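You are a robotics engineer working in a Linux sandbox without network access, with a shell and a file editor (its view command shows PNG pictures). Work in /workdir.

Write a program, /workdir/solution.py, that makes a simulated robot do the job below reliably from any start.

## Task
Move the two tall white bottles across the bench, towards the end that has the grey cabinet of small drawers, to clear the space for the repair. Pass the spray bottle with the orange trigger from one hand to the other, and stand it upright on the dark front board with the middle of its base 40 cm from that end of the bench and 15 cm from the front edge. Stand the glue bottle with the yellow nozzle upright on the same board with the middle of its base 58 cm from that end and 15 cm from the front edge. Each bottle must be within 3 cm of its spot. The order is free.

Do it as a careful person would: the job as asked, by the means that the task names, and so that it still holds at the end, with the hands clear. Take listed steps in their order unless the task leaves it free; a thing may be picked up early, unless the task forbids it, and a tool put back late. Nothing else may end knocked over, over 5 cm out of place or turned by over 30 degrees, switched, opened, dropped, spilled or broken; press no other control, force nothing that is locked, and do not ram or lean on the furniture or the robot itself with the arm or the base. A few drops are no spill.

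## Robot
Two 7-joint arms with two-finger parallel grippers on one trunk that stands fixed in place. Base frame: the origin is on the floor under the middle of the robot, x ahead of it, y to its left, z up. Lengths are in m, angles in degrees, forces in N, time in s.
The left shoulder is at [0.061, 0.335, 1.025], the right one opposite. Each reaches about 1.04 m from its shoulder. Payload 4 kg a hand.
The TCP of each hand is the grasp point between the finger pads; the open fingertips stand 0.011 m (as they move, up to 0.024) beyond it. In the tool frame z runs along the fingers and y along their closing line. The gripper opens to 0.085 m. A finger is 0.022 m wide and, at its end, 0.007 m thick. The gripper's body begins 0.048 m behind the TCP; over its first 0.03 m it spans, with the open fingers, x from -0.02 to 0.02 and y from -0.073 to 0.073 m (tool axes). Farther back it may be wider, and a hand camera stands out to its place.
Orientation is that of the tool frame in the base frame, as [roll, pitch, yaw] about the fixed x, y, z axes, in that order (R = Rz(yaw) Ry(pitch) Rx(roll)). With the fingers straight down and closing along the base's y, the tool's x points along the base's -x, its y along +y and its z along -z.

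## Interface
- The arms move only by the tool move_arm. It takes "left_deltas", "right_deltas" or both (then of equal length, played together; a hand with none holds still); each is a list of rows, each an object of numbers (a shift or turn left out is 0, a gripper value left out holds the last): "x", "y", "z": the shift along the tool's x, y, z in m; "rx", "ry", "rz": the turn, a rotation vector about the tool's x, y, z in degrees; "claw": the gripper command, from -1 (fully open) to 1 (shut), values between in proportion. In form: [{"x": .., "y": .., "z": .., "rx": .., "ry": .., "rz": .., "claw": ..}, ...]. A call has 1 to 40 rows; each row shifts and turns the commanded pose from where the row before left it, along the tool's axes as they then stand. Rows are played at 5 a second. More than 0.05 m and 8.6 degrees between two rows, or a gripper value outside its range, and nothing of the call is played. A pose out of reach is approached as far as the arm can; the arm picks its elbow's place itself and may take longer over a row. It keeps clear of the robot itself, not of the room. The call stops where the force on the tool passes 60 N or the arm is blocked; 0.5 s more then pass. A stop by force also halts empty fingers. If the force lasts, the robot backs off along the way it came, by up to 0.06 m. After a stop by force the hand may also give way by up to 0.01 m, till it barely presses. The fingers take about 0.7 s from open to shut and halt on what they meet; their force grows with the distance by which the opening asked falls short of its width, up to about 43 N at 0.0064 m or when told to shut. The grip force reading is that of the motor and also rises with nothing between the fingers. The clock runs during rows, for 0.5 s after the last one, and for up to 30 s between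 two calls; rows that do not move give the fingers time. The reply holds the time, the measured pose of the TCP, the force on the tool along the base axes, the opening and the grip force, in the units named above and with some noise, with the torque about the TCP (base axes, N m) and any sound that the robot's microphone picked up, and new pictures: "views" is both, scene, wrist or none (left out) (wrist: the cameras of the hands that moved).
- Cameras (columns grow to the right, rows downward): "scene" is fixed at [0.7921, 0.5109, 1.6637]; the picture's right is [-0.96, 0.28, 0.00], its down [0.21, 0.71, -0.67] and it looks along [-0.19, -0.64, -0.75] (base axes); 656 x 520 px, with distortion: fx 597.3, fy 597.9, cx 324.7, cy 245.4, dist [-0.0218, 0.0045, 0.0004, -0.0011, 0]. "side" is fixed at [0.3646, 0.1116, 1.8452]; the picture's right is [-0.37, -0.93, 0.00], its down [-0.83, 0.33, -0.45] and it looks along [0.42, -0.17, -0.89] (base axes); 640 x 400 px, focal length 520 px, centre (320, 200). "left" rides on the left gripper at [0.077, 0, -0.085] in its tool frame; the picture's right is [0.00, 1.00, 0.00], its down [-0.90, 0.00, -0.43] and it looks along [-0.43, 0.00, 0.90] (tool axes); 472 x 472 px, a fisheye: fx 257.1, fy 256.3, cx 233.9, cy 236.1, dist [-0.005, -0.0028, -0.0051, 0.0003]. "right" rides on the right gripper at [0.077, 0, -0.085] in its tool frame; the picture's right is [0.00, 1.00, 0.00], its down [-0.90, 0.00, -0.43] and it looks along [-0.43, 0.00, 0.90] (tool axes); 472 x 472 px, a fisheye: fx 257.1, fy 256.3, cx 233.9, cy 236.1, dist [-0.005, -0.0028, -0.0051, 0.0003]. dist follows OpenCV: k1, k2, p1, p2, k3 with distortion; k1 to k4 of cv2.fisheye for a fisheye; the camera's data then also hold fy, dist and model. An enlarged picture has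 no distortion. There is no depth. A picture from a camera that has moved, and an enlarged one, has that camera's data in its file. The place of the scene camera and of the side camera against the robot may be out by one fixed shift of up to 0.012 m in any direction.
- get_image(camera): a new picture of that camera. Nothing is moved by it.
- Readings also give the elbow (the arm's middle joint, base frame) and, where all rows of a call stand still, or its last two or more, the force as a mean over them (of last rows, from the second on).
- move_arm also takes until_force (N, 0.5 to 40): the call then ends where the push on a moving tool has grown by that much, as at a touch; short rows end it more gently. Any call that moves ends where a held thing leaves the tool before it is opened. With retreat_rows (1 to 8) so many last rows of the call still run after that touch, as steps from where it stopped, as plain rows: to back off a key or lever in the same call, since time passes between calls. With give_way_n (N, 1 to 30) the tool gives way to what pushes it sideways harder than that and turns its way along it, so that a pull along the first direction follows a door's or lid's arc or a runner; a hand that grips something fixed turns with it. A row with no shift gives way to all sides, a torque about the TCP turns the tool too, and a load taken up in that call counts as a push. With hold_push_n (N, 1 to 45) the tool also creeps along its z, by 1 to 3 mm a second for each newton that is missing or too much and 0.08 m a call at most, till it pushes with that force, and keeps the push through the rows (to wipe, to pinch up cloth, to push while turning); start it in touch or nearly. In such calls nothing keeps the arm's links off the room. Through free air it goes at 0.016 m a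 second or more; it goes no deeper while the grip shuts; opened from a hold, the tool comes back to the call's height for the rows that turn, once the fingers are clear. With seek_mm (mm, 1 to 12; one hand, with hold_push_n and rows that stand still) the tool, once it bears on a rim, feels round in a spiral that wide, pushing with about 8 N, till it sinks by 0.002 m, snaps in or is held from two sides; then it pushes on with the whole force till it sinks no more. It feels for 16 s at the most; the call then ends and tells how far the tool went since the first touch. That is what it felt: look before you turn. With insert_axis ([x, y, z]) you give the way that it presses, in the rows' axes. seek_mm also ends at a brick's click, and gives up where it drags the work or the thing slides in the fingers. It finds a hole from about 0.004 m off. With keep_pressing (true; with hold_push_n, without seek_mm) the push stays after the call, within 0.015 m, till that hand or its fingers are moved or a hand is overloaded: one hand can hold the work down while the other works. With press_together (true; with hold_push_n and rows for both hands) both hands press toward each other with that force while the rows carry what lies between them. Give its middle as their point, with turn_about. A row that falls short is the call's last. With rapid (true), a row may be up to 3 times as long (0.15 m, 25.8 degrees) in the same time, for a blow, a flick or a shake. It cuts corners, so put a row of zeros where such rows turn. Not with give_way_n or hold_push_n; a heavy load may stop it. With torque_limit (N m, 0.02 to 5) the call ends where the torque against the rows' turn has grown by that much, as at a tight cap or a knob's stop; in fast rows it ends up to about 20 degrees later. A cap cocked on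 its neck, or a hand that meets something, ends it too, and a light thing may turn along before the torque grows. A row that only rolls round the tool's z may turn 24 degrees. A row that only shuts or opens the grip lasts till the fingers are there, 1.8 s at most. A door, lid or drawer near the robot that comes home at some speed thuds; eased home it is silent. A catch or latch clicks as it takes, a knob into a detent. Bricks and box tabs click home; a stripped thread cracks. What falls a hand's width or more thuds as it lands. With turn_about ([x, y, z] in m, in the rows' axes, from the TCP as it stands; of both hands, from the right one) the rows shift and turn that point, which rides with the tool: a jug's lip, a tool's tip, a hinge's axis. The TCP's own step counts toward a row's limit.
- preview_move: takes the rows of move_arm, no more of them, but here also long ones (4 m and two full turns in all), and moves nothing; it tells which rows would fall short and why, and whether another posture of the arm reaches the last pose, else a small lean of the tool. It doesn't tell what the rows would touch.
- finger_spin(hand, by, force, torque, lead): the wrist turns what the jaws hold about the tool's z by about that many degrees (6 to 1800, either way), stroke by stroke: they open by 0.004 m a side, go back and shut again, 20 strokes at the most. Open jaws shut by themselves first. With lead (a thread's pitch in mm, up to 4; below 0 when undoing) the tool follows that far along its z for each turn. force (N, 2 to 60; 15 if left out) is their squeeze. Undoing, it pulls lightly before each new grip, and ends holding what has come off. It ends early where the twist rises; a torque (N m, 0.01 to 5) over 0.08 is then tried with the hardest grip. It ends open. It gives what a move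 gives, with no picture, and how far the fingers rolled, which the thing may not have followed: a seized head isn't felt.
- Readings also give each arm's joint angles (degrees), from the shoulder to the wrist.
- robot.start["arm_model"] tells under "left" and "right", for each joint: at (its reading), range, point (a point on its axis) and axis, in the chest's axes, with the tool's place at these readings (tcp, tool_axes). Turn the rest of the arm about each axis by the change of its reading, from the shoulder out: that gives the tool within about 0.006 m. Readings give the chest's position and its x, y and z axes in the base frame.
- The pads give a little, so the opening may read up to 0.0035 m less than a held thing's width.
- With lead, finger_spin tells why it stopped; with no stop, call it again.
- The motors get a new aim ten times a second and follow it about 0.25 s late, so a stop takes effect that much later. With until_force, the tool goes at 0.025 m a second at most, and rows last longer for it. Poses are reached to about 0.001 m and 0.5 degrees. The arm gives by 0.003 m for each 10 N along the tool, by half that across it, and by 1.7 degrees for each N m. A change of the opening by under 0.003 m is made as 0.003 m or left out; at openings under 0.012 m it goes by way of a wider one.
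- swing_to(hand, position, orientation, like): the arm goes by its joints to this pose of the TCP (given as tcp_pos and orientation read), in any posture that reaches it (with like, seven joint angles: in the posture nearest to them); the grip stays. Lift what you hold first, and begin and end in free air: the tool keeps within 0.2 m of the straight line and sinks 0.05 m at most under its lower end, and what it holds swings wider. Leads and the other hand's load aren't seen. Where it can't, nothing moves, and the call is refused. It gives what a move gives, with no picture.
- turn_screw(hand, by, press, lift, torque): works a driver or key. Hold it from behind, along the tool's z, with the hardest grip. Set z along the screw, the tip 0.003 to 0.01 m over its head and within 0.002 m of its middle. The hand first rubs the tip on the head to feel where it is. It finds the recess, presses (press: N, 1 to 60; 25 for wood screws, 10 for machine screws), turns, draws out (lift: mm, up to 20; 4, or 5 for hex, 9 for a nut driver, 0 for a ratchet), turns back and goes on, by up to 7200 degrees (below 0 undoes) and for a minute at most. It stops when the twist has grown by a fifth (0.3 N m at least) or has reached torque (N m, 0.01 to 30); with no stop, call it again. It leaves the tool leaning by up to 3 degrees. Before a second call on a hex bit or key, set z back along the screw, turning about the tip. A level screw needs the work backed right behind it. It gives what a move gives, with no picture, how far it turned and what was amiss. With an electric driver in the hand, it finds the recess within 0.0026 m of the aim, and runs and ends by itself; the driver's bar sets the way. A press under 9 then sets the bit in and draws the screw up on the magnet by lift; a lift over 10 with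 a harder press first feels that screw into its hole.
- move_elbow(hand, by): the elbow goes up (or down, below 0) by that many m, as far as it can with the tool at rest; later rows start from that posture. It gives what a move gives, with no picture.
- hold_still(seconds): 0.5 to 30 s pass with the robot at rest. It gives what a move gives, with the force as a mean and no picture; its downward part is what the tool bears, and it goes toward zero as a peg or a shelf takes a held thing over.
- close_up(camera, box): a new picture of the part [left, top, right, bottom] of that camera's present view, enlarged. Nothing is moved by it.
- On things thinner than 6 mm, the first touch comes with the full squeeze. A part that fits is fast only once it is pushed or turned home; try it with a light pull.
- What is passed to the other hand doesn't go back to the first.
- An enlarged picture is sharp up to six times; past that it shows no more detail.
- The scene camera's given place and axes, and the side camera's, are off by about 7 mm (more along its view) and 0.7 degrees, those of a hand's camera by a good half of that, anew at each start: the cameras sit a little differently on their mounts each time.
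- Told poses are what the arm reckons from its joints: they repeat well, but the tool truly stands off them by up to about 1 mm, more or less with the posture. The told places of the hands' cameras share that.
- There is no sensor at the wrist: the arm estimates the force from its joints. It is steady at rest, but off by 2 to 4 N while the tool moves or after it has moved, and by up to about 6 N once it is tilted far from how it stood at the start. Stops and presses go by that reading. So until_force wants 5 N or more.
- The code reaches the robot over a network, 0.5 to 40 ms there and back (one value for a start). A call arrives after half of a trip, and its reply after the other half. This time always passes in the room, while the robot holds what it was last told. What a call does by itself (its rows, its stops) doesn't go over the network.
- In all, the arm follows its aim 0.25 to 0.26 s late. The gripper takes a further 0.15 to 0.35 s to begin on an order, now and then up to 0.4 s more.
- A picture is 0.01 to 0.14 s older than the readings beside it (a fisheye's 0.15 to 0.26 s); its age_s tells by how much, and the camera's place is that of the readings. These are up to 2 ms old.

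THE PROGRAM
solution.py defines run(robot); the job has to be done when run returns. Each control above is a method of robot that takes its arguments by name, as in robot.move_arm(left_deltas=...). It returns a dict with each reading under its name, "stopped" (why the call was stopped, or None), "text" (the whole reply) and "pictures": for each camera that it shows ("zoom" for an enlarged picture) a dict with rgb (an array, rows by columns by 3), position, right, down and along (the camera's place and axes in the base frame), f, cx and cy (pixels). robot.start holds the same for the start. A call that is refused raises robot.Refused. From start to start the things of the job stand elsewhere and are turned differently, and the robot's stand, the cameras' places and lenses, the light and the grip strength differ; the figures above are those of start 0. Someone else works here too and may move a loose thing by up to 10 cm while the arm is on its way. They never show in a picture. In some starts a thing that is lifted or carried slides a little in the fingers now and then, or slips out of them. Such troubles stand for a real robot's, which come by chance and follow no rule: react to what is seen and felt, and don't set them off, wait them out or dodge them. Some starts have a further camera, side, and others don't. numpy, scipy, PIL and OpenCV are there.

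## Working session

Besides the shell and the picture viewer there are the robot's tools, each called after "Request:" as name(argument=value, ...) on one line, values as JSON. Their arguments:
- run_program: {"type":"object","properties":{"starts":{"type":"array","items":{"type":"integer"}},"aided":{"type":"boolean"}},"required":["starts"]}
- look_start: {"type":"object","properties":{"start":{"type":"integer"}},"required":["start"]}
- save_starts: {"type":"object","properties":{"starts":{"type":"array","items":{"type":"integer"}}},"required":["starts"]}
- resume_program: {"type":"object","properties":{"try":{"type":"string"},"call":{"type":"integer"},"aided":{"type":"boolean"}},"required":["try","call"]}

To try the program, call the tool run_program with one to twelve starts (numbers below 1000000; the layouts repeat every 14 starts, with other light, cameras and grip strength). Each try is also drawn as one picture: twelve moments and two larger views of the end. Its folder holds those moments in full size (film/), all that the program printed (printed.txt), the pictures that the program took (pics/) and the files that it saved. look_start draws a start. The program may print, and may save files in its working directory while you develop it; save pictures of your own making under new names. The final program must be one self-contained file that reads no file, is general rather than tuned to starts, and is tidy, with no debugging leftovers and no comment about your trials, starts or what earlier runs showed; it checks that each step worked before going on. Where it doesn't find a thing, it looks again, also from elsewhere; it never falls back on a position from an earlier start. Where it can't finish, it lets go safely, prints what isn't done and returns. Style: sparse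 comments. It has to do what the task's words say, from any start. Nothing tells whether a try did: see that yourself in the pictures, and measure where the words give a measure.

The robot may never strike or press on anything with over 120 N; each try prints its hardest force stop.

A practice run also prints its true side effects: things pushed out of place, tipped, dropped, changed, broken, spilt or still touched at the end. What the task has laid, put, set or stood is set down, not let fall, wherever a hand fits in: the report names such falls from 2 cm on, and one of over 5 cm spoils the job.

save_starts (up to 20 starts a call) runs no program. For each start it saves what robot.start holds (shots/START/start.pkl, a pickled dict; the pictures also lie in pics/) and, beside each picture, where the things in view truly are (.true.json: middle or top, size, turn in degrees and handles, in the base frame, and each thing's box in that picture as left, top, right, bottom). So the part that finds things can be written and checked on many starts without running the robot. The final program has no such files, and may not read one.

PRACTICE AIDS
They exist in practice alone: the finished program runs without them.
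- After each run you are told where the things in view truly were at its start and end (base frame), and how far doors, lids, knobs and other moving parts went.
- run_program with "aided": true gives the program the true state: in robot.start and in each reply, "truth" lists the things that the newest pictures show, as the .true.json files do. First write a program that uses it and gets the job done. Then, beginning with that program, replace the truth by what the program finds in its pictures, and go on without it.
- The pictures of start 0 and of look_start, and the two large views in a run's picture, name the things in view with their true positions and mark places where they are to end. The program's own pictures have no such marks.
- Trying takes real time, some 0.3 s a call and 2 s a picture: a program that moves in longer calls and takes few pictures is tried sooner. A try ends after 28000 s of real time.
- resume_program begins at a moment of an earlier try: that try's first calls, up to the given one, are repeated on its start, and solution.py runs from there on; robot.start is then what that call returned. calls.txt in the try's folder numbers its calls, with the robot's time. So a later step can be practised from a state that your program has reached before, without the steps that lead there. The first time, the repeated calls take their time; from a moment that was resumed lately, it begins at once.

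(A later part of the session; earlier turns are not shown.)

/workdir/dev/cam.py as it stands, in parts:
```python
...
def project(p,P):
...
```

View /workdir/pics/edges.png

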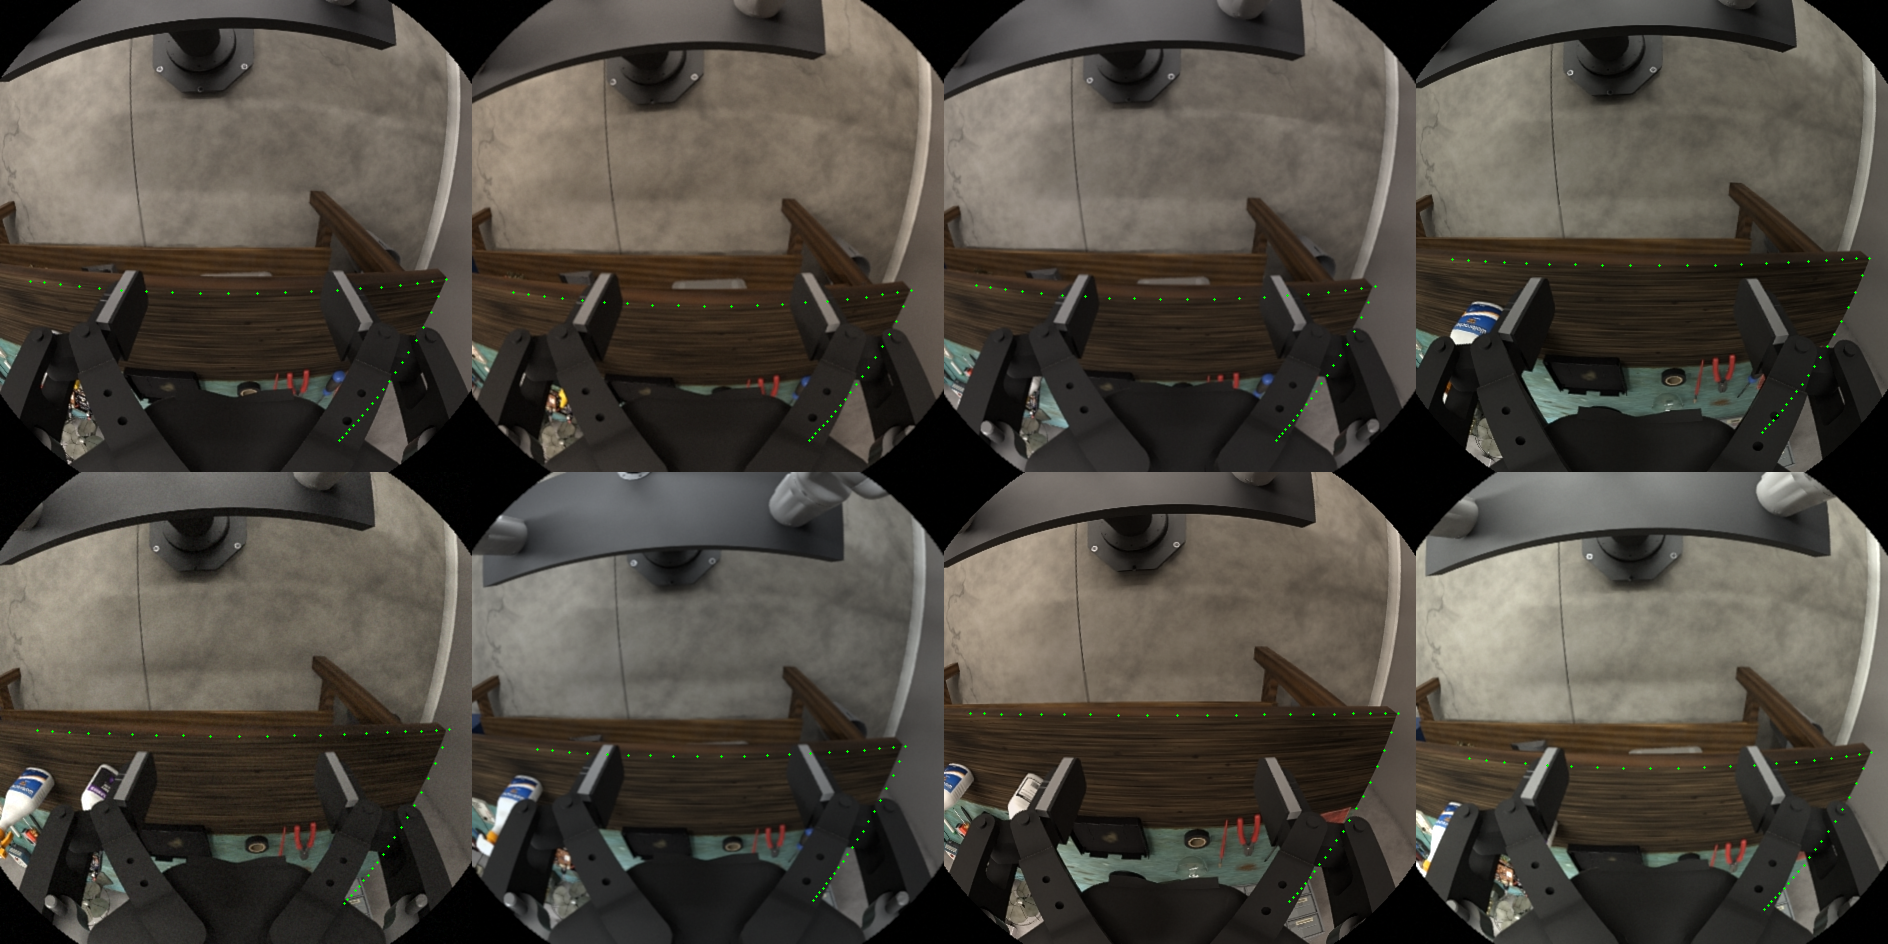

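Request:
look_start(start=13)

```text
t: 0.0
left_tcp_pos: [0.4173, 0.1935, 1.1559]
left_orientation: [-179.9, 0.1, 180.0]
left_contact_force: [0.0, 0.0, 0.0]
left_moment: [0.0, 0.0, 0.0]
left_finger_gap: 0.0852
left_gripper_force: 0.1
left_joint angles: [-11.6, 13.2, -43.0, 74.9, 9.0, 95.2, 150.1]
left_elbow: [0.1489, 0.355, 1.4351]
right_tcp_pos: [0.3214, -0.5578, 1.122]
right_orientation: [-180.0, 0.0, 180.0]
right_contact_force: [0.0, 0.0, 0.0]
right_moment: [0.0, 0.0, 0.0]
right_finger_gap: 0.0852
right_gripper_force: 0.0
right_joint angles: [-32.2, 4.2, 9.9, 88.1, -0.7, 87.7, -137.8]
right_elbow: [0.0842, -0.352, 1.4439]
chest position: [-0.0001, 0.0001, 1.0246]
chest axes: [[1.0, -0.0002, 0.0], [0.0002, 1.0, 0.0], [0.0, 0.0, 1.0]]
pictures: runs/002_start13/pics/000_scene.png, runs/002_start13/pics/000_right.png, runs/002_start13/pics/000_left.png, runs/002_start13/pics/000_side.png
```

```bash
cd /workdir; cat > dev/kin.py <<'EOF'
import numpy as np, pickle
from scipy.spatial.transform import Rotation as Rot
from scipy.optimize import least_squares
D=pickle.load(open('/workdir/shots/0/start.pkl','rb'))
M=D['arm_model']; CH=np.array(D['chest position'])
def fk(hand,q,pts=False):
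    m=M[hand]; R=np.eye(3); t=np.zeros(3); P=[]
    for i in range(7):
        a=np.array(m['axis'][i]); p=np.array(m['point'][i])
        P.append(R@p+t+CH)
        r=Rot.from_rotvec(a/np.linalg.norm(a)*np.radians(q[i]-m['at'][i])).as_matrix()
        t=R@(p-r@p)+t; R=R@r
    pos=R@np.array(m['tcp'])+t+CH; Rt=R@np.array(m['tool_axes']).T
    return (pos,Rt,np.array(P)) if pts else (pos,Rt)
def ik(hand,pos,R,q0):
    rg=np.array(M[hand]['range'])
    def f(q):
        p,r=fk(hand,q)
        return np.r_[(p-pos)*100,Rot.from_matrix(r@R.T).as_rotvec()*30,(q-q0)*1e-4]
    s=least_squares(f,np.clip(q0,rg[:,0]+1,rg[:,1]-1),bounds=(rg[:,0],rg[:,1]))
    return s.x,np.linalg.norm(s.fun[:6])
def aim(yaw,pitch,roll=0):
    y,p=np.radians(yaw),np.radians(pitch)
    z=np.array([np.cos(y)*np.cos(p),np.sin(y)*np.cos(p),-np.sin(p)])
    yy=np.array([np.sin(y),-np.cos(y),0]); x=np.cross(yy,z)
    return np.c_[x,yy,z]@Rot.from_euler('z',roll,degrees=True).as_matrix()
if __name__=='__main__':
    np.set_printoptions(precision=3,suppress=True,linewidth=200)
    for h in ('left','right'):
        print(fk(h,np.zeros(7),True))
        print(fk(h,np.array([0,30,0,100,0,-30,0]),True))
    for x in (0.45,0.5,0.55,0.6,0.7,0.8,0.9,0.97):
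      for z,p in ((1.02,0),(1.02,20),(0.92,20),(1.2,30)):
        q,e=ik('right',np.array([x,-0.3,z]),aim(0,p),np.array([0,30,0,100,0,-30,0.]))
        print(x,z,p,q.round(),round(e,2))
EOF
python3 dev/kin.py
```

```text
(array([0.06 , 0.328, 2.069]), array([[-1.,  0., -0.],
       [-0., -1., -0.],
       [-0., -0.,  1.]]), array([[0.06 , 0.33 , 0.896],
       [0.06 , 0.335, 1.025],
       [0.06 , 0.342, 1.235],
       [0.06 , 0.335, 1.446],
       [0.06 , 0.329, 1.654],
       [0.06 , 0.329, 1.76 ],
       [0.06 , 0.329, 1.927]]))
(array([0.816, 0.329, 1.134]), array([[ 0.174,  0.   ,  0.985],
       [-0.   , -1.   ,  0.   ],
       [ 0.985, -0.   , -0.174]]), array([[0.06 , 0.33 , 0.896],
       [0.06 , 0.335, 1.025],
       [0.165, 0.342, 1.207],
       [0.27 , 0.335, 1.389],
       [0.43 , 0.329, 1.255],
       [0.511, 0.329, 1.187],
       [0.676, 0.329, 1.158]]))
(array([ 0.06 , -0.329,  2.069]), array([[-1.,  0.,  0.],
       [-0., -1., -0.],
       [ 0., -0.,  1.]]), array([[ 0.06 , -0.33 ,  0.896],
       [ 0.06 , -0.335,  1.025],
       [ 0.06 , -0.342,  1.235],
       [ 0.06 , -0.335,  1.446],
       [ 0.06 , -0.329,  1.654],
       [ 0.06 , -0.329,  1.76 ],
       [ 0.06 , -0.329,  1.927]]))
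(array([ 0.816, -0.329,  1.133]), array([[ 0.174, -0.   ,  0.985],
       [-0.   , -1.   , -0.   ],
       [ 0.985, -0.   , -0.174]]), array([[ 0.06 , -0.33 ,  0.896],
       [ 0.06 , -0.335,  1.025],
       [ 0.165, -0.342,  1.207],
       [ 0.27 , -0.335,  1.389],
       [ 0.43 , -0.329,  1.255],
       [ 0.511, -0.329,  1.187],
       [ 0.676, -0.329,  1.158]]))
0.45 1.02 0 [  19.   48.  -44.  145.  -68. -117.    9.] 12.32
0.45 1.02 20 [-76. -27. -64. 145.  48. -28. -60.] 6.44
0.45 0.92 20 [ -18.   63.  -86.  145.  -62. -110.   49.] 10.62
0.45 1.2 30 [ -5. -26.  -9. 125.   1.  22.  -6.] 0.0
0.5 1.02 0 [  -6.   54.  -53.  145.  -37. -117.   29.] 9.41
0.5 1.02 20 [-53.  28. -85. 145. -48. -58.  47.] 3.92
0.5 0.92 20 [ -30.   74.  -86.  145.  -41. -107.   64.] 7.22
0.5 1.2 30 [ -7. -18. -11. 121.   3.  18.  -7.] 0.0
0.55 1.02 0 [ -32.   95.  -87.  145.    7. -116.   93.] 5.04
0.55 1.02 20 [-45.  48. -85. 145. -42. -78.  56.] 0.77
0.55 0.92 20 [ -36.   86.  -86.  145.  -25. -106.   77.] 3.08
0.55 1.2 30 [ -9. -11. -13. 116.   7.  15. -11.] 0.0
0.6 1.02 0 [ -38.   92.  -86.  145.    4. -107.   90.] 0.23
0.6 1.02 20 [  6.  20.  -1. 140.  -8. -50.   3.] 0.0
0.6 0.92 20 [  6.  42.  -0. 144.  -6. -75.  -0.] 0.0
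0.6 1.2 30 [ -5.  -4. -10. 110.  17.  14. -20.] 0.0
0.7 1.02 0 [  5.  43.  -0. 129.  -5. -82.   1.] 0.0
0.7 1.02 20 [  5.  27.   1. 123.  -6. -40.   3.] 0.0
0.7 0.92 20 [  5.  43.   0. 125.  -5. -58.   1.] 0.0
0.7 1.2 30 [ 11.  10.   8.  96.   9.  15. -11.] 0.0
0.8 1.02 0 [  4.  47.   0. 110.  -4. -67.   1.] 0.0
0.8 1.02 20 [  5.  36.   2. 104.  -5. -30.   2.] 0.0
0.8 0.92 20 [  4.  48.   1. 106.  -5. -44.   1.] 0.0
0.8 1.2 30 [ 7. 23.  5. 78.  2. 20. -5.] 0.0
0.9 1.02 0 [  4.  54.   1.  89.  -4. -53.   2.] 0.0
0.9 1.02 20 [  5.  46.   4.  82.  -4. -18.   1.] 0.0
0.9 0.92 20 [  4.  55.   2.  84.  -4. -29.   1.] 0.0
0.9 1.2 30 [ 4. 38.  3. 53.  1. 30. -3.] 0.0
0.97 1.02 0 [  4.  61.   2.  71.  -4. -42.   2.] 0.0
0.97 1.02 20 [ 5. 54.  5. 63. -4. -7. -1.] 0.0
0.97 0.92 20 [  4.  62.   4.  66.  -4. -18.   0.] 0.0
0.97 1.2 30 [ 3. 54.  3. 22. -0. 45. -3.] 0.0
```

```bash
cd /workdir; cat > dev/base.py <<'EOF'
import numpy as np, cv2, pickle
from scipy.spatial.transform import Rotation as Rot
np.set_printoptions(precision=4,suppress=True,linewidth=200)
def aim(yaw,pitch,roll=0):
    y,p=np.radians(yaw),np.radians(pitch)
    z=np.array([np.cos(y)*np.cos(p),np.sin(y)*np.cos(p),-np.sin(p)])
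    yy=np.array([np.sin(y),-np.cos(y),0]); x=np.cross(yy,z)
    return np.c_[x,yy,z]@Rot.from_euler('z',roll,degrees=True).as_matrix()
class Bot:
    def __init__(s,robot): s.r=robot; s.now=dict(robot.start); s.shots=[]
    def take(s,rep):
        s.now.update({k:v for k,v in rep.items() if k!='pictures'})
        if rep.get('stopped'): print('STOPPED',rep['stopped'])
        return rep
    def pose(s,h): return np.array(s.now[h+'_tcp_pos']),Rot.from_euler('xyz',s.now[h+'_orientation'],degrees=True).as_matrix()
    def rows(s,h,p1,R1,step=0.04,claw=None):
        p,R=s.pose(h); p1=np.array(p1,float)
        if R1 is None: R1=R
        rv=Rot.from_matrix(R.T@R1).as_rotvec(degrees=True)
        n=int(max(1,np.ceil(np.linalg.norm(p1-p)/step),np.ceil(np.linalg.norm(rv)/8)))
        out=[]
        for i in range(n):
            d=R.T@(p1-p)/n; r=rv/n
            row=dict(zip(('x','y','z','rx','ry','rz'),map(float,[*d,*r])))
            if claw is not None: row['claw']=claw
            out.append(row); R=R@Rot.from_rotvec(r,degrees=True).as_matrix()
        return out
    def go(s,h,p,R=None,step=0.04,claw=None,**k): return s.take(s.r.move_arm(**{h+'_deltas':s.rows(h,p,R,step,claw)},**k))
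    def claw(s,h,c,n=1): return s.take(s.r.move_arm(**{h+'_deltas':[{'claw':c}]*n}))
    def swing(s,h,p,R,like): return s.take(s.r.swing_to(hand=h,position=[float(a) for a in p],orientation=[float(a) for a in Rot.from_matrix(R).as_euler('xyz',degrees=True)],like=like))
    def pic(s,c,tag=''):
        rep=s.take(s.r.get_image(camera=c)); p=rep['pictures'][c]; p['tag']=tag;p['cam']=c;p['truth']=rep.get('truth'); s.shots.append(p); return p
    def zoom(s,c,box,tag=''):
        rep=s.take(s.r.close_up(camera=c,box=[int(b) for b in box])); p=rep['pictures']['zoom']; p['tag']=tag;p['cam']='zoom'+c;p['truth']=rep.get('truth'); s.shots.append(p); return p
    def show(s,h,tag=''):
        n=s.now; print(tag,n['t'],h,*[n[h+k] for k in ('_tcp_pos','_orientation','_contact_force','_moment','_finger_gap','_gripper_force','_joint angles')])
    def save(s): pickle.dump(s.shots,open('shots.pkl','wb'))
EOF
cat dev/cam.py dev/base.py > solution.py; cat >> solution.py <<'EOF'
def run(robot):
    b=Bot(robot)
    T={t['name']:t for t in robot.start['truth']}
    S=np.array(T['spray bottle']['centre']); G=np.array(T['glue bottle']['centre'])
    try:
        rep=b.swing('right',[0.5,-0.35,1.2],aim(0,30),[0,-10,0,120,0,10,0]); print(rep['text'])
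        rep=b.swing('left',[0.55,0.4,1.2],aim(0,40),[0,-10,0,120,0,10,0]); print(rep['text'])
        b.pic('left');b.pic('right')
        def zo(c,p,C,h,tag):
            u=project(p,[C+[a,bb,z] for a in (-.04,.04) for bb in (-.05,.05) for z in (-h/2,h/2)])
            lo,hi=u.min(0),u.max(0); m=(lo+hi)/2; r=max(hi-lo)/2+2
            H,W=p['rgb'].shape[:2]
            z=b.zoom(c,[max(0,m[0]-r),max(0,m[1]-r),min(W,m[0]+r),min(H,m[1]+r)],tag)
            print({k:(v if k!='rgb' else v.shape) for k,v in z.items() if k!='truth'})
        for c in ('scene','side'):
            p=b.pic(c); zo(c,p,S,0.27,'spray'); zo(c,p,G,0.175,'glue')
        for yaw,pit,d,z in ((0,20,0.2,1.1),(45,5,0.2,1.0),(90,0,0.2,0.98)):
            R=aim(yaw,pit); P=np.r_[S[:2]-d*np.array([np.cos(np.radians(yaw)),np.sin(np.radians(yaw))]),z]
            print(robot.preview_move(right_deltas=b.rows('right',P,R)))
            b.go('right',P,R); b.show('right')
            p=b.pic('right'); zo('right',p,S,0.27,'spray')
        b.go('left',[0.66,0.6,1.1],aim(30,70)); b.show('left'); b.pic('left')
        for yaw,pit,d,z in ((-40,5,0.17,0.97),(-90,10,0.17,0.96)):
            R=aim(yaw,pit); P=np.r_[G[:2]-d*np.array([np.cos(np.radians(yaw)),np.sin(np.radians(yaw))]),z]
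            b.go('left',P,R); b.show('left')
            p=b.pic('left'); zo('left',p,G,0.175,'glue')
    finally: b.save()
EOF
```

```text
(no output)
```

Request:
run_program(starts=[6], aided=true)

```text
start 6: the program ran to its end; ended at 34 s after 30 calls; force stops 0; side effects: none; picture: runs/003_start6/film.png
truly, at the start (base frame, m): spray bottle middle [0.712, -0.397, 0.985], turned -90.0 degrees; bench front board top [0.68, -0.34, 0.85], turned -90.0 degrees; glue bottle middle [0.708, -0.124, 0.937], turned 50.0 degrees
truly, at the end (base frame, m): spray bottle middle [0.712, -0.397, 0.985], turned -90.0 degrees; bench front board top [0.68, -0.34, 0.85], turned -90.0 degrees; glue bottle middle [0.708, -0.124, 0.937], turned 50.0 degrees; transmitter back cover middle [0.878, 0.011, 0.862], turned 94.0 degrees; spray bottle trigger middle [0.712, -0.36, 1.075], turned to -0.0 degrees (shut 0.0, open 20.0); insulating tape middle [0.87, 0.23, 0.859], turned -90.0 degrees; cover screw middle [0.837, -0.763, 0.854], turned 3.0 degrees; cover screw middle [0.849, -0.762, 0.854], turned 3.0 degrees; cover screw middle [0.861, -0.762, 0.854], turned 3.0 degrees; new battery lead middle [0.898, -0.718, 0.854]; spares tray middle [0.89, -0.735, 0.857], turned -87.0 degrees; cover screw middle [0.873, -0.761, 0.854], turned 3.0 degrees; new battery plug middle [0.926, -0.703, 0.856], turned -90.0 degrees; new board plug middle [0.929, -0.729, 0.855], turned -90.0 degrees; toothbrush middle [0.96, -0.5, 0.858], turned -177.0 degrees; glass dish middle [0.99, 0.22, 0.868], turned -90.0 degrees
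truly, parts that move: spray bottle trigger turns from 0 (shut) to 20 (open) degrees: -0 at the start, -0 to -0 on the way, -0 at the end; left stick yoke turns from -28 (shut) to 28 (open) degrees: 0.4 at the start, 0.4 to 0.4 on the way, 0.4 at the end; left control stick turns from 0 (shut) to 28 (open) degrees: 0 at the start, 0 to 0 on the way, 0 at the end; yellow toggle switch turns from -14 (shut) to 14 (open) degrees: 14 at the start, 14 to 14 on the way, 14 at the end
.018, 0.016], 'yaw': -177.0, 'tilt': 0, 'foot_top_z': [0.849, 0.866]}, {'name': 'left stick yoke', 'centre': [0.954, -0.391, 0.894], 'moves': 'turns', 'axis': [-0.35, -0.94, 0.0], 'pivot': [0.955, -0.391, 0.889], 'now': 0.4, 'shut_open': [-28.0, 28.0]}, {'name': 'new board plug', 'centre': [0.929, -0.729, 0.855], 'size': [0.008, 0.006, 0.012], 'yaw': -90.0, 'tilt': 90, 'foot_top_z': [0.852, 0.858]}, {'name': 'left control stick', 'centre': [0.962, -0.394, 0.863], 'handles': [[0.963, -0.394, 0.858]], 'moves': 'turns', 'axis': [0.9, -0.33, 0.27], 'pivot': [0.955, -0.391, 0.889], 'now': 0.0, 'shut_open': [0.0, 28.0]}, {'name': 'amber screwdriver', 'centre': [0.957, -0.549, 0.863], 'size': [0.158, 0.025, 0.025], 'yaw': -172.0, 'tilt': 0, 'foot_top_z': [0.85, 0.876]}, {'name': 'yellow toggle switch', 'centre': [1.003, -0.436, 0.935], 'handles': [[1.003, -0.436, 0.935]], 'moves': 'turns', 'axis': [-0.35, -0.94, 0.0], 'pivot': [0.994, -0.433, 0.93], 'now': 14.0, 'shut_open': [-14.0, 14.0]}], 'pictures': {}}
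 22.4 right [0.6546, -0.5744, 0.9876] [-165.8, -87.7, 57.4] [2.9, 0.9, 0.2] [-0.18, 0.27, 0.18] 0.0853 0.0 [128.5, -95.2, 58.8, 10.5, 33.9, 114.2, 90.1]
{'position': array([ 0.6301, -0.6515,  1.0681]), 'right': array([ 0.9491, -0.3147, -0.0105]), 'down': array([-0.155 , -0.4381, -0.8854]), 'along': array([ 0.2741,  0.842 , -0.4647]), 'f': 311.5, 'cx': 227.5, 'cy': 339.2, 'age_s': 0.168, 'rgb': (472, 472, 3), 'tag': 'spray', 'cam': 'zoomright'}
 25.2 left [0.6601, 0.5982, 1.1001] [-179.9, -20.0, 30.0] [0.8, -0.6, 1.0] [-0.06, 0.12, 0.13] 0.0853 0.0 [-12.6, 35.0, 23.3, 52.6, -13.4, 74.4, 1.0]
 30.9 left [0.5797, -0.0126, 0.9717] [-178.5, -85.2, -41.4] [0.5, -2.4, 1.7] [0.49, 0.34, 0.52] 0.0853 0.0 [-14.5, 73.2, -63.9, 129.7, 8.0, -72.3, 59.6]
{'position': array([0.5203, 0.0385, 1.056 ]), 'right': array([-0.6416, -0.767 , -0.003 ]), 'down': array([-0.3863,  0.3265, -0.8627]), 'along': array([ 0.6626, -0.5524, -0.5057]), 'f': 555.9, 'cx': 226.0, 'cy': 277.8, 'age_s': 0.216, 'rgb': (472, 472, 3), 'tag': 'glue', 'cam': 'zoomleft'}
 33.9 left [0.7075, 0.0445, 0.9597] [179.3, -80.4, -89.4] [0.9, -2.2, -0.4] [0.26, 0.24, -0.11] 0.0853 0.0 [-23.2, 98.0, -103.0, 55.3, 28.4, 61.5, 77.6]
{'position': array([0.708 , 0.1163, 1.0506]), 'right': array([-1.    ,  0.003 ,  0.0022]), 'down': array([-0.0001,  0.5752, -0.818 ]), 'along': array([-0.0036, -0.818 , -0.5752]), 'f': 555.6, 'cx': 239.8, 'cy': 347.3, 'age_s': 0.236, 'rgb': (472, 472, 3), 'tag': 'glue', 'cam': 'zoomleft'}
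```

```bash
cd /workdir; ls runs/003_start6 runs/003_start6/pics; cut -c1-420 runs/003_start6/printed.txt | grep -v "^{'position" | head -50; cat > dev/mos.py <<'EOF'
import sys,pickle,numpy as np
from PIL import Image
def mos(ims,out,cols=4,size=472):
    rows=(len(ims)+cols-1)//cols
    W=Image.new('RGB',(cols*size,rows*size))
    for i,im in enumerate(ims):
        if isinstance(im,str): im=Image.open(im)
        elif isinstance(im,np.ndarray): im=Image.fromarray(im)
        k=size/max(im.size); im=im.resize((int(im.size[0]*k),int(im.size[1]*k)),Image.LANCZOS)
        W.paste(im,((i%cols)*size,(i//cols)*size))
    W.save(out)
if __name__=='__main__':
    mos(sys.argv[4:],sys.argv[1],int(sys.argv[2]),int(sys.argv[3]))
EOF
python3 -c "
import sys; sys.path.insert(0,'dev')
from mos import *
S=pickle.load(open('runs/003_start6/shots.pkl','rb'))
print([(i,s['cam'],s['tag']) for i,s in enumerate(S)])
mos([s['rgb'] for s in S if s['cam'] not in ('scene','side')],'pics/a.png',6,330)
"
```

```text
runs/003_start6:
calls.txt
film
film.png
pics
printed.txt
shots.pkl
solution.py

runs/003_start6/pics:
000_left.json
000_left.png
000_right.json
000_right.png
000_scene.json
000_scene.png
000_side.json
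000_side.png
005_left.json
005_left.png
006_right.json
006_right.png
007_scene.json
007_scene.png
008_zoom.json
008_zoom.png
009_zoom.json
009_zoom.png
010_side.json
010_side.png
011_zoom.json
011_zoom.png
012_zoom.json
012_zoom.png
015_right.json
015_right.png
016_zoom.json
016_zoom.png
020_right.json
020_right.png
021_zoom.json
021_zoom.png
024_right.json
024_right.png
025_zoom.json
025_zoom.png
028_left.json
028_left.png
031_left.json
031_left.png
032_zoom.json
032_zoom.png
034_left.json
034_left.png
035_zoom.json
035_zoom.png
t: 7.7
left_tcp_pos: [0.4232, 0.18, 1.1451]
left_orientation: [180.0, 0.0, 180.0]
left_contact_force: [0.6, 0.3, -0.5]
left_moment: [-0.08, 0.0, 0.14]
left_finger_gap: 0.0853
left_gripper_force: 0.1
left_joint angles: [-6.4, 14.2, -39.0, 75.2, 8.9, 93.7, 148.9]
left_elbow: [0.1579, 0.348, 1.4339]
right_tcp_pos: [0.4996, -0.3503, 1.1998]
right_orientation: [-179.5, -60.1, -0.5]
right_contact_force: [1.3, -2.1, -1.7]
right_moment: [-0.12, 0.13, -0.03]
right_finger_gap: 0.0853
right_gripper_force: 0.0
right_joint angles: [6.2, -19.1, 8.6, 121.6, -1.0, 17.3, 4.1]
right_elbow: [-0.0759, -0.3499, 1.4231]
chest position: [-0.0001, -0.0, 1.0249]
chest axes: [[1.0, 0.0, 0.0], [0.0, 1.0, 0.0], [0.0, 0.0, 1.0]]
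t: 14.6
left_tcp_pos: [0.5498, 0.4004, 1.2003]
left_orientation: [-179.8, -50.0, -0.2]
left_contact_force: [0.7, -2.0, 1.6]
left_moment: [0.05, 0.1, 0.49]
left_finger_gap: 0.0853
left_gripper_force: 0.0
left_joint angles: [-2.6, -7.2, 11.2, 104.9, -17.1, 34.3, 24.4]
left_elbow: [0.0089, 0.3331, 1.442]
right_tcp_pos: [0.4997, -0.3503, 1.1999]
right_orientation: [-179.5, -60.1, -0.6]
right_contact_force: [1.4, 1.1, 1.0]
right_moment: [-0.29, 0.45, -0.18]
right_finger_gap: 0.0853
right_gripper_force: 0.0
right_joint angles: [6.2, -19.1, 8.6, 121.6, -1.0, 17.3, 4.1]
right_elbow: [-0.0759, -0.3499, 1.4231]
chest position: [-0.0001, -0.0, 1.0249]
chest axes: [[1.0, 0.0, 0.0], [0.0, 1.0, 0.0], [0.0, 0.0, 1.0]]
{'stopped': None, 'text': 'every row is in reach', 'every row is in reach': '', 'truth': [{'name': 'spray bottle', 'centre': [0.712, -0.397, 0.985], 'size': [0.111, 0.058, 0.27], 'yaw': -90.0, 'tilt': 0, 'foot_top_z': [0.85, 1.12]}, {'name': 'bench front board', 'top': [0.68, -0.34, 0.85], 'size': [1.9, 0.25], 'yaw': -90.0}, {'name': 'glue bottle', 'centre': [0.708, -0.124, 0.937], 'size': [0.066, 0.042, 0.175], 'yaw
 16.3 right [0.512, -0.3965, 1.1005] [179.3, -70.0, 0.8] [2.3, -1.2, 0.6] [-0.13, 0.54, -0.05] 0.0853 0.2 [46.8, -12.7, 60.7, 144.9, 18.8, -27.4, -1.5]
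{'stopped': None, 'text': 'every row is in reach', 'every row is in reach': '', 'truth': [{'name': 'spray bottle', 'centre': [0.712, -0.397, 0.985], 'size': [0.111, 0.058, 0.27], 'yaw': -90.0, 'tilt': 0, 'foot_top_z': [0.85, 1.12]}, {'name': 'bench front board', 'top': [0.68, -0.34, 0.85], 'size': [1.9, 0.25], 'yaw': -90.0}, {'name': 'glue bottle', 'centre': [0.708, -0.124, 0.937], 'size': [0.066, 0.042, 0.175], 'yaw
 20.1 right [0.5708, -0.5383, 1.0007] [-177.3, -85.3, 42.6] [3.9, 1.1, 1.4] [-0.32, 0.53, 0.11] 0.0853 0.1 [91.4, -111.2, 62.0, 92.8, 46.7, 59.2, 54.3]
{'stopped': None, 'text': 'right hand would fall short: row 4, 5, 6 (row 4: the arm is stretched; short by 0.011 m and 3.0 degrees; no clear posture reaches the last pose from here)', 'right hand would fall short': 'row 4, 5, 6 (row 4: the arm is stretched; short by 0.011 m and 3.0 degrees; no clear posture reaches the last pose from here)', 'truth': [{'name': 'spray bottle', 'centre': [0.712, -0.397, 0.985], 'size':
 22.4 right [0.6546, -0.5744, 0.9876] [-165.8, -87.7, 57.4] [2.9, 0.9, 0.2] [-0.18, 0.27, 0.18] 0.0853 0.0 [128.5, -95.2, 58.8, 10.5, 33.9, 114.2, 90.1]
 25.2 left [0.6601, 0.5982, 1.1001] [-179.9, -20.0, 30.0] [0.8, -0.6, 1.0] [-0.06, 0.12, 0.13] 0.0853 0.0 [-12.6, 35.0, 23.3, 52.6, -13.4, 74.4, 1.0]
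 30.9 left [0.5797, -0.0126, 0.9717] [-178.5, -85.2, -41.4] [0.5, -2.4, 1.7] [0.49, 0.34, 0.52] 0.0853 0.0 [-14.5, 73.2, -63.9, 129.7, 8.0, -72.3, 59.6]
 33.9 left [0.7075, 0.0445, 0.9597] [179.3, -80.4, -89.4] [0.9, -2.2, -0.4] [0.26, 0.24, -0.11] 0.0853 0.0 [-23.2, 98.0, -103.0, 55.3, 28.4, 61.5, 77.6]
[(0, 'left', ''), (1, 'right', ''), (2, 'scene', ''), (3, 'zoomscene', 'spray'), (4, 'zoomscene', 'glue'), (5, 'side', ''), (6, 'zoomside', 'spray'), (7, 'zoomside', 'glue'), (8, 'right', ''), (9, 'zoomright', 'spray'), (10, 'right', ''), (11, 'zoomright', 'spray'), (12, 'right', ''), (13, 'zoomright', 'spray'), (14, 'left', ''), (15, 'left', ''), (16, 'zoomleft', 'glue'), (17, 'left', ''), (18, 'zoomleft', 'glue')]
```

View /workdir/pics/a.png

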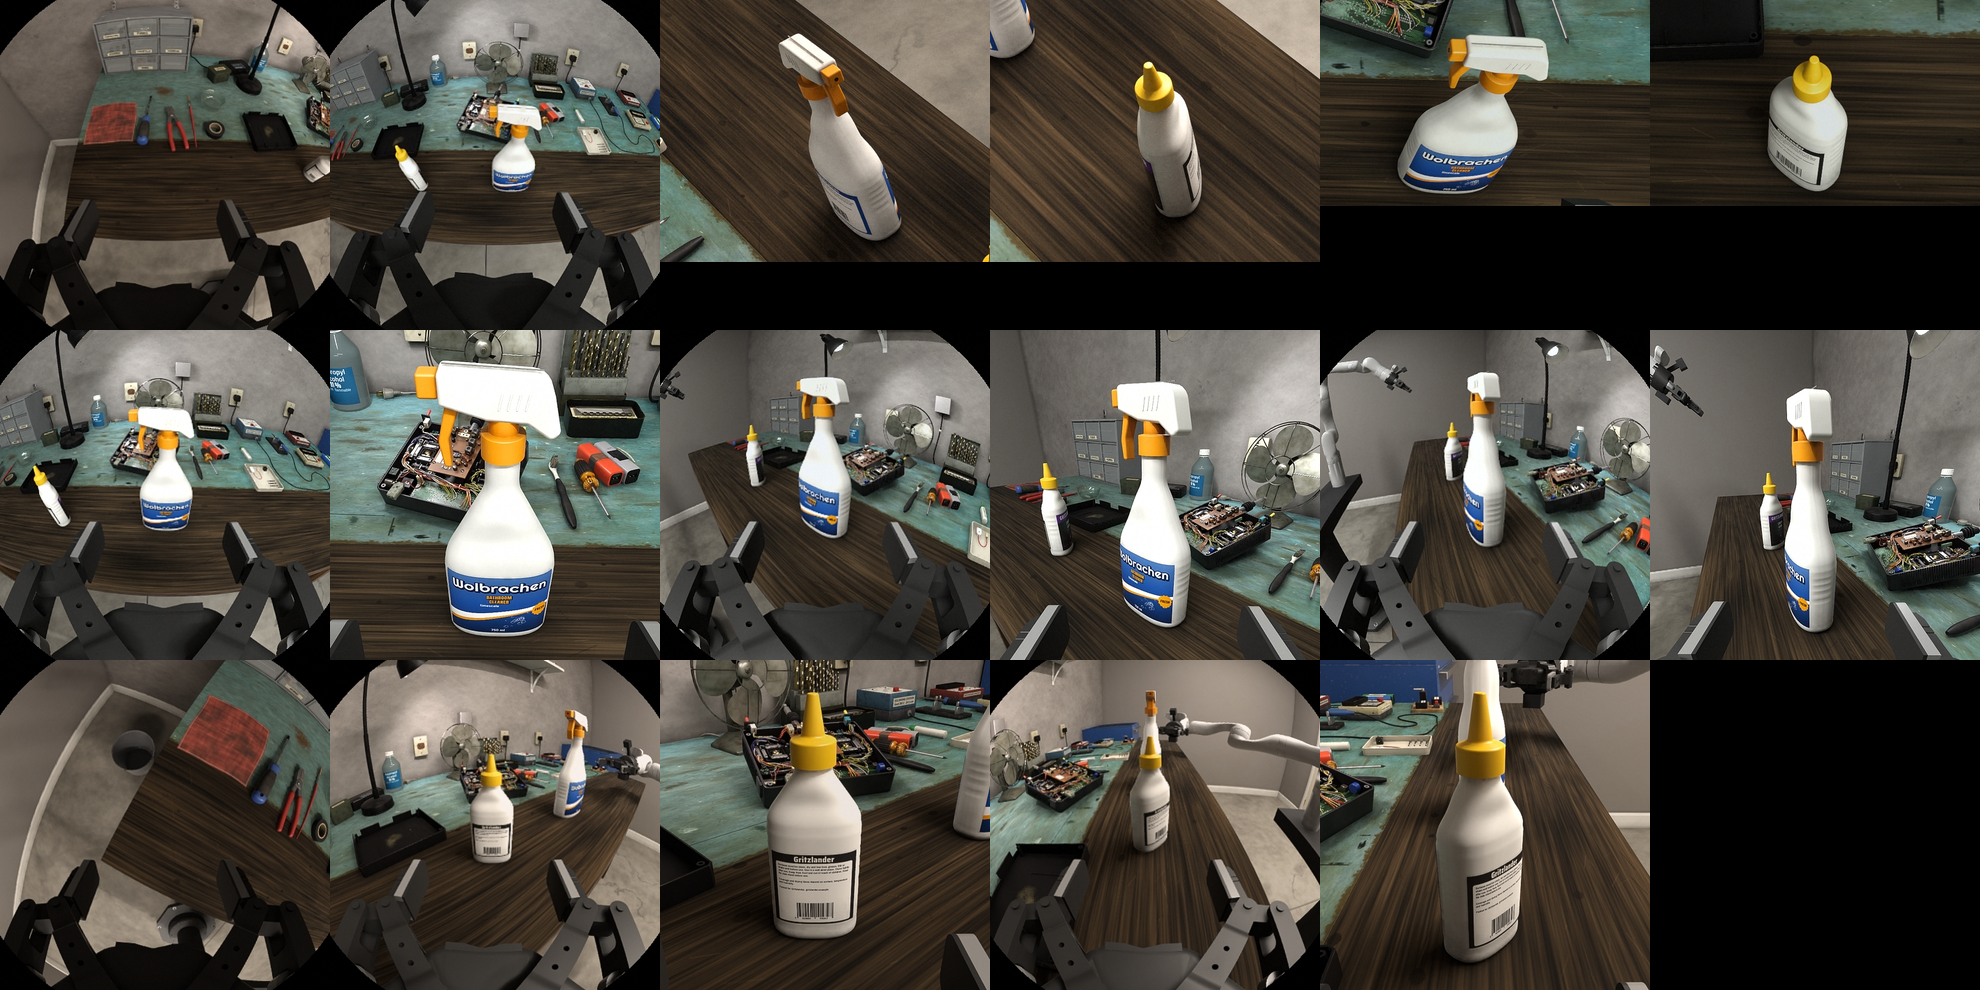

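```bash
cd /workdir; cat > dev/rect.py <<'EOF'
import sys; sys.path.insert(0,'dev')
from cam import *
import pickle
S=pickle.load(open('runs/003_start6/shots.pkl','rb'))
def rect(p,C,yaw,w,h,k=3200):
    a=np.array([np.cos(np.radians(yaw)),np.sin(np.radians(yaw)),0])
    u=np.arange(-w,w,1/k); v=np.arange(h,-0.02,-1/k)
    P=np.array(C)+u[None,:,None]*a+v[:,None,None]*np.array([0,0,1])
    m=project(p,P).astype(np.float32)
    im=cv2.remap(p['rgb'],m[...,0],m[...,1],cv2.INTER_CUBIC)
    for z in np.arange(0,h,0.01):
        r=int(round((h-z)*k)); im[r,::3]=(255,0,0); cv2.putText(im,str(int(round(z*1000))),(0,r),0,0.4,(0,255,0))
    for x in np.arange(-0.06,0.061,0.01):
        if abs(x)<w:
            c=int(round((x+w)*k)); im[::3,c]=(255,0,0); cv2.putText(im,str(int(round(x*1000))),(c-10,12),0,0.4,(0,255,0))
    return im
ims=[rect(S[9],[0.712,-0.397,0.85],-90,0.075,0.29),rect(S[13],[0.712,-0.397,0.85],-18,0.06,0.29),rect(S[16],[0.708,-0.124,0.85],50-180,0.055,0.29),rect(S[18],[0.708,-0.124,0.85],180,0.055,0.29)]
cv2.imwrite('pics/a.png',np.hstack(ims)[...,::-1])
EOF
python3 dev/rect.py
```

```text
(no output)
```

View /workdir/pics/a.png

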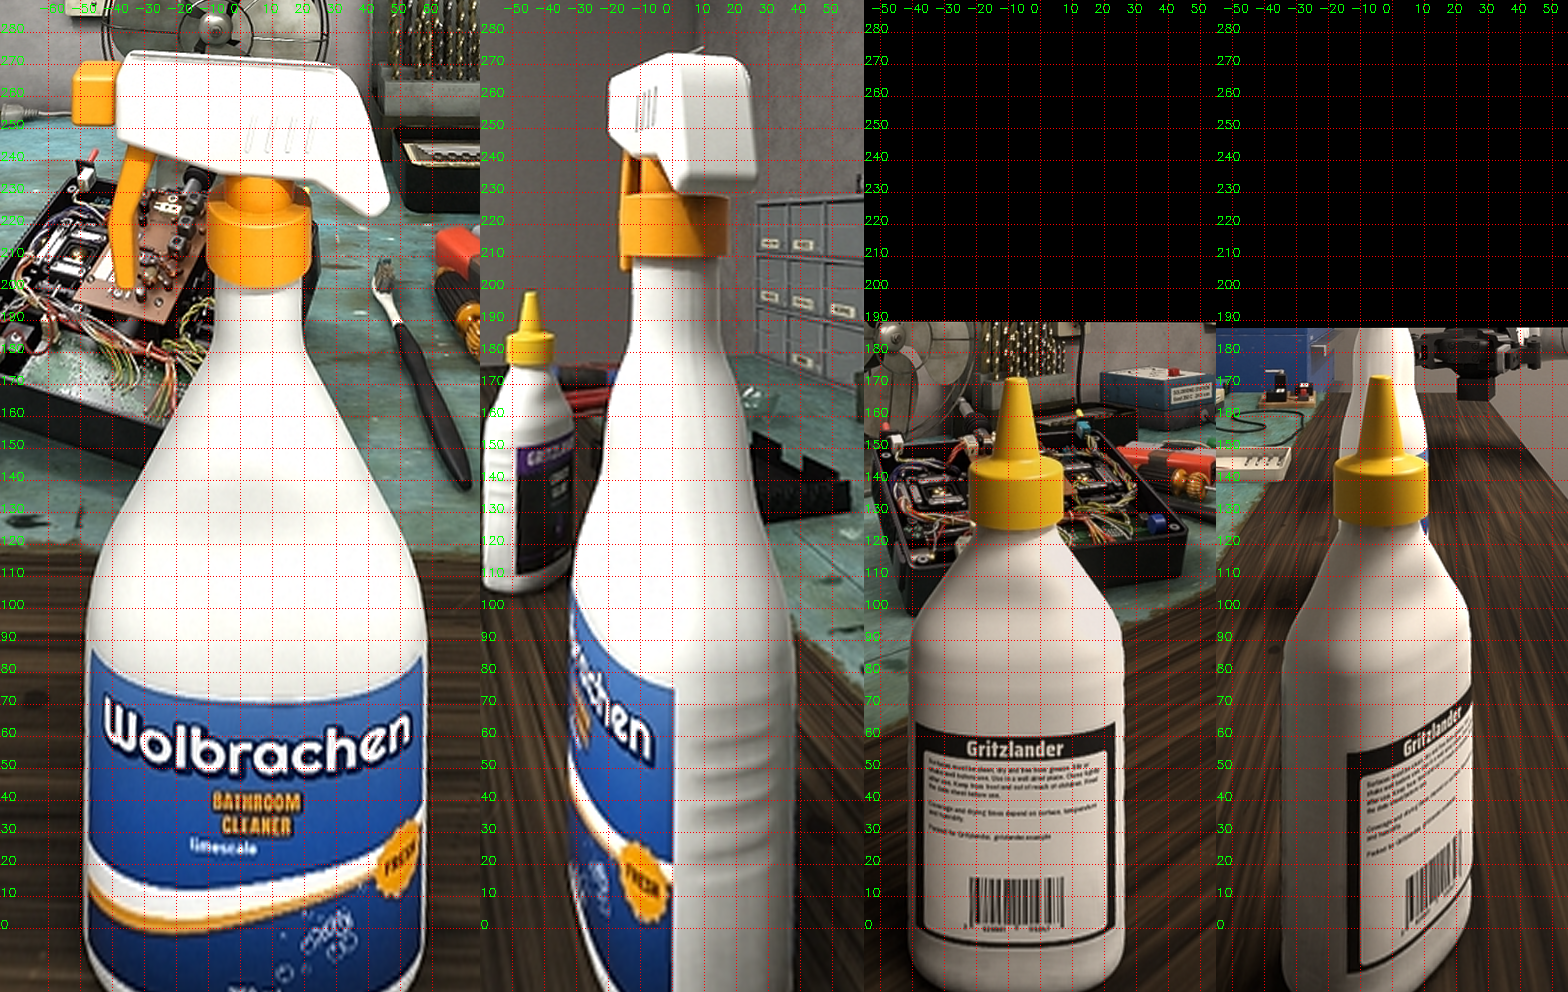

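```bash
cd /workdir; cat dev/cam.py dev/base.py > solution.py; cat >> solution.py <<'EOF'
def hd(a): return np.array([np.cos(np.radians(a)),np.sin(np.radians(a)),0])
UP=np.array([0,0,1.])
def run(robot):
    b=Bot(robot)
    K={}
    def T(n):
        for t in b.now.get('truth',[]): K[t['name']]=t
        return K[n]
    def foot(n): return np.r_[T(n)['centre'][:2],T(n)['foot_top_z'][0]]
    def log(h,tag,n):
        b.show(h,tag); t=T(n); print('      elbow',b.now[h+'_elbow'],n,t['centre'],t['yaw'],t['tilt'],t['foot_top_z'],[ (k,v) for k,v in b.now.items() if 'sound' in k or 'hear' in k])
    SP,GL='spray bottle','glue bottle'
    top=T('bench front board')['top']; x0,y0=top[0]-0.14,top[1]+1.02
    try:
        b.swing('right',[0.5,-0.3,1.25],aim(0,35),[0,-10,0,110,0,20,0])
        b.swing('left',[0.55,0.5,1.25],aim(0,70),[-15,10,0,70,0,70,0]); log('left','look',SP)
        b.pic('left','corner0');b.pic('right','survey')
        b.go('left',[x0+0.0,y0-0.07,1.12],aim(0,70)); log('left','corner',SP); b.pic('left','corner1')
        b.go('left',[0.55,0.2,1.2],aim(-45,30)); log('left','watch',SP); b.pic('left','survey')
        yaw=50; R=aim(yaw,12)
        for d in (0.16,0.08,0.0):
            P=foot(SP)+UP*0.195-R[:,2]*d
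            b.go('right',P,R,step=0.04 if d>0.1 else 0.02); log('right','app',SP); b.pic('right','spray%d'%(d*100))
        b.claw('right',1); log('right','closed',SP)
        b.go('right',P+UP*0.025,R,step=0.01); log('right','lift',SP); b.pic('right','held'); b.pic('left','held')
        G=foot(GL); lane=G[0]-0.095 if G[0]-0.095>x0+0.035 else G[0]+0.095
        z=P[2]+0.025
        b.go('right',[lane,P[1]-0.02,z],R,step=0.025); log('right','lane',SP)
        b.go('right',[lane,G[1]+0.13,z],R,step=0.025); log('right','lane2',SP)
        H=np.array([x0+0.11,max(G[1]+0.16,0.05),z])
        b.go('right',H,aim(75,12),step=0.025); log('right','meet',SP); b.pic('left','meet'); b.pic('right','meet');b.pic('scene','meet')
        ly=T(SP)['yaw']; RL=aim(ly,12)
        for d in (0.14,0.07,0.0):
            P=foot(SP)+UP*0.075-hd(ly)*0.018-RL[:,2]*d
            b.go('left',P,RL,step=0.04 if d>0.1 else 0.02); log('left','app',SP); b.pic('left','take%d'%(d*100))
        b.claw('left',1); log('left','closed',SP); log('right','closed',SP); b.pic('scene','both');b.pic('side','both')
        b.claw('right',-1); log('left','alone',SP)
        p,R=b.pose('right'); b.go('right',p-R[:,2]*0.12,R,step=0.025); log('right','back',SP); b.pic('right','passed'); b.pic('left','passed')
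        goal=np.array([x0+0.15,y0-0.4,0.85]); ly=-30; RL=aim(ly,12)
        P=goal+UP*0.075-hd(ly)*0.018
        b.go('left',P+UP*0.025,RL,step=0.025); log('left','over',SP)
        b.go('left',P-UP*0.004,RL,step=0.004,until_force=10); log('left','down',SP)
        b.claw('left',-1); log('left','open',SP)
        b.go('left',P-RL[:,2]*0.12,RL,step=0.025); log('left','back',SP); b.pic('left','placed')
        b.go('left',[0.55,0.3,1.2],aim(-35,30)); log('left','watch',SP)
        b.go('right',[0.5,-0.2,1.2],aim(10,35)); log('right','watch',GL); b.pic('right','survey');b.pic('left','survey')
        yaw=(T(GL)['yaw']-20+45)%90-45+20; R=aim(yaw,25)
        for d in (0.15,0.08,0.0):
            P=foot(GL)+UP*0.07-R[:,2]*(d+0.003)
            b.go('right',P,R,step=0.04 if d>0.1 else 0.02); log('right','app',GL); b.pic('right','glue%d'%(d*100))
        b.claw('right',1); log('right','closed',GL)
        b.go('right',P+UP*0.025,R,step=0.01); log('right','lift',GL); b.pic('right','gheld')
        R=aim(25,25);P=np.array([x0+0.15,y0-0.58,0.92])-R[:,2]*0.003
        b.go('right',P+UP*0.025,R,step=0.025); log('right','over',GL); b.pic('left','gheld')
        b.go('right',P-UP*0.004,R,step=0.004,until_force=8); log('right','down',GL)
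        b.claw('right',-1); log('right','open',GL)
        b.go('right',P-R[:,2]*0.12,R,step=0.025); log('right','back',GL); b.pic('right','gplaced')
        b.go('right',[0.5,-0.1,1.2],aim(25,35)); b.pic('right','end');b.pic('left','end')
    finally: b.save()
EOF
cp solution.py dev/aided1.py
```

```text
(no output)
```

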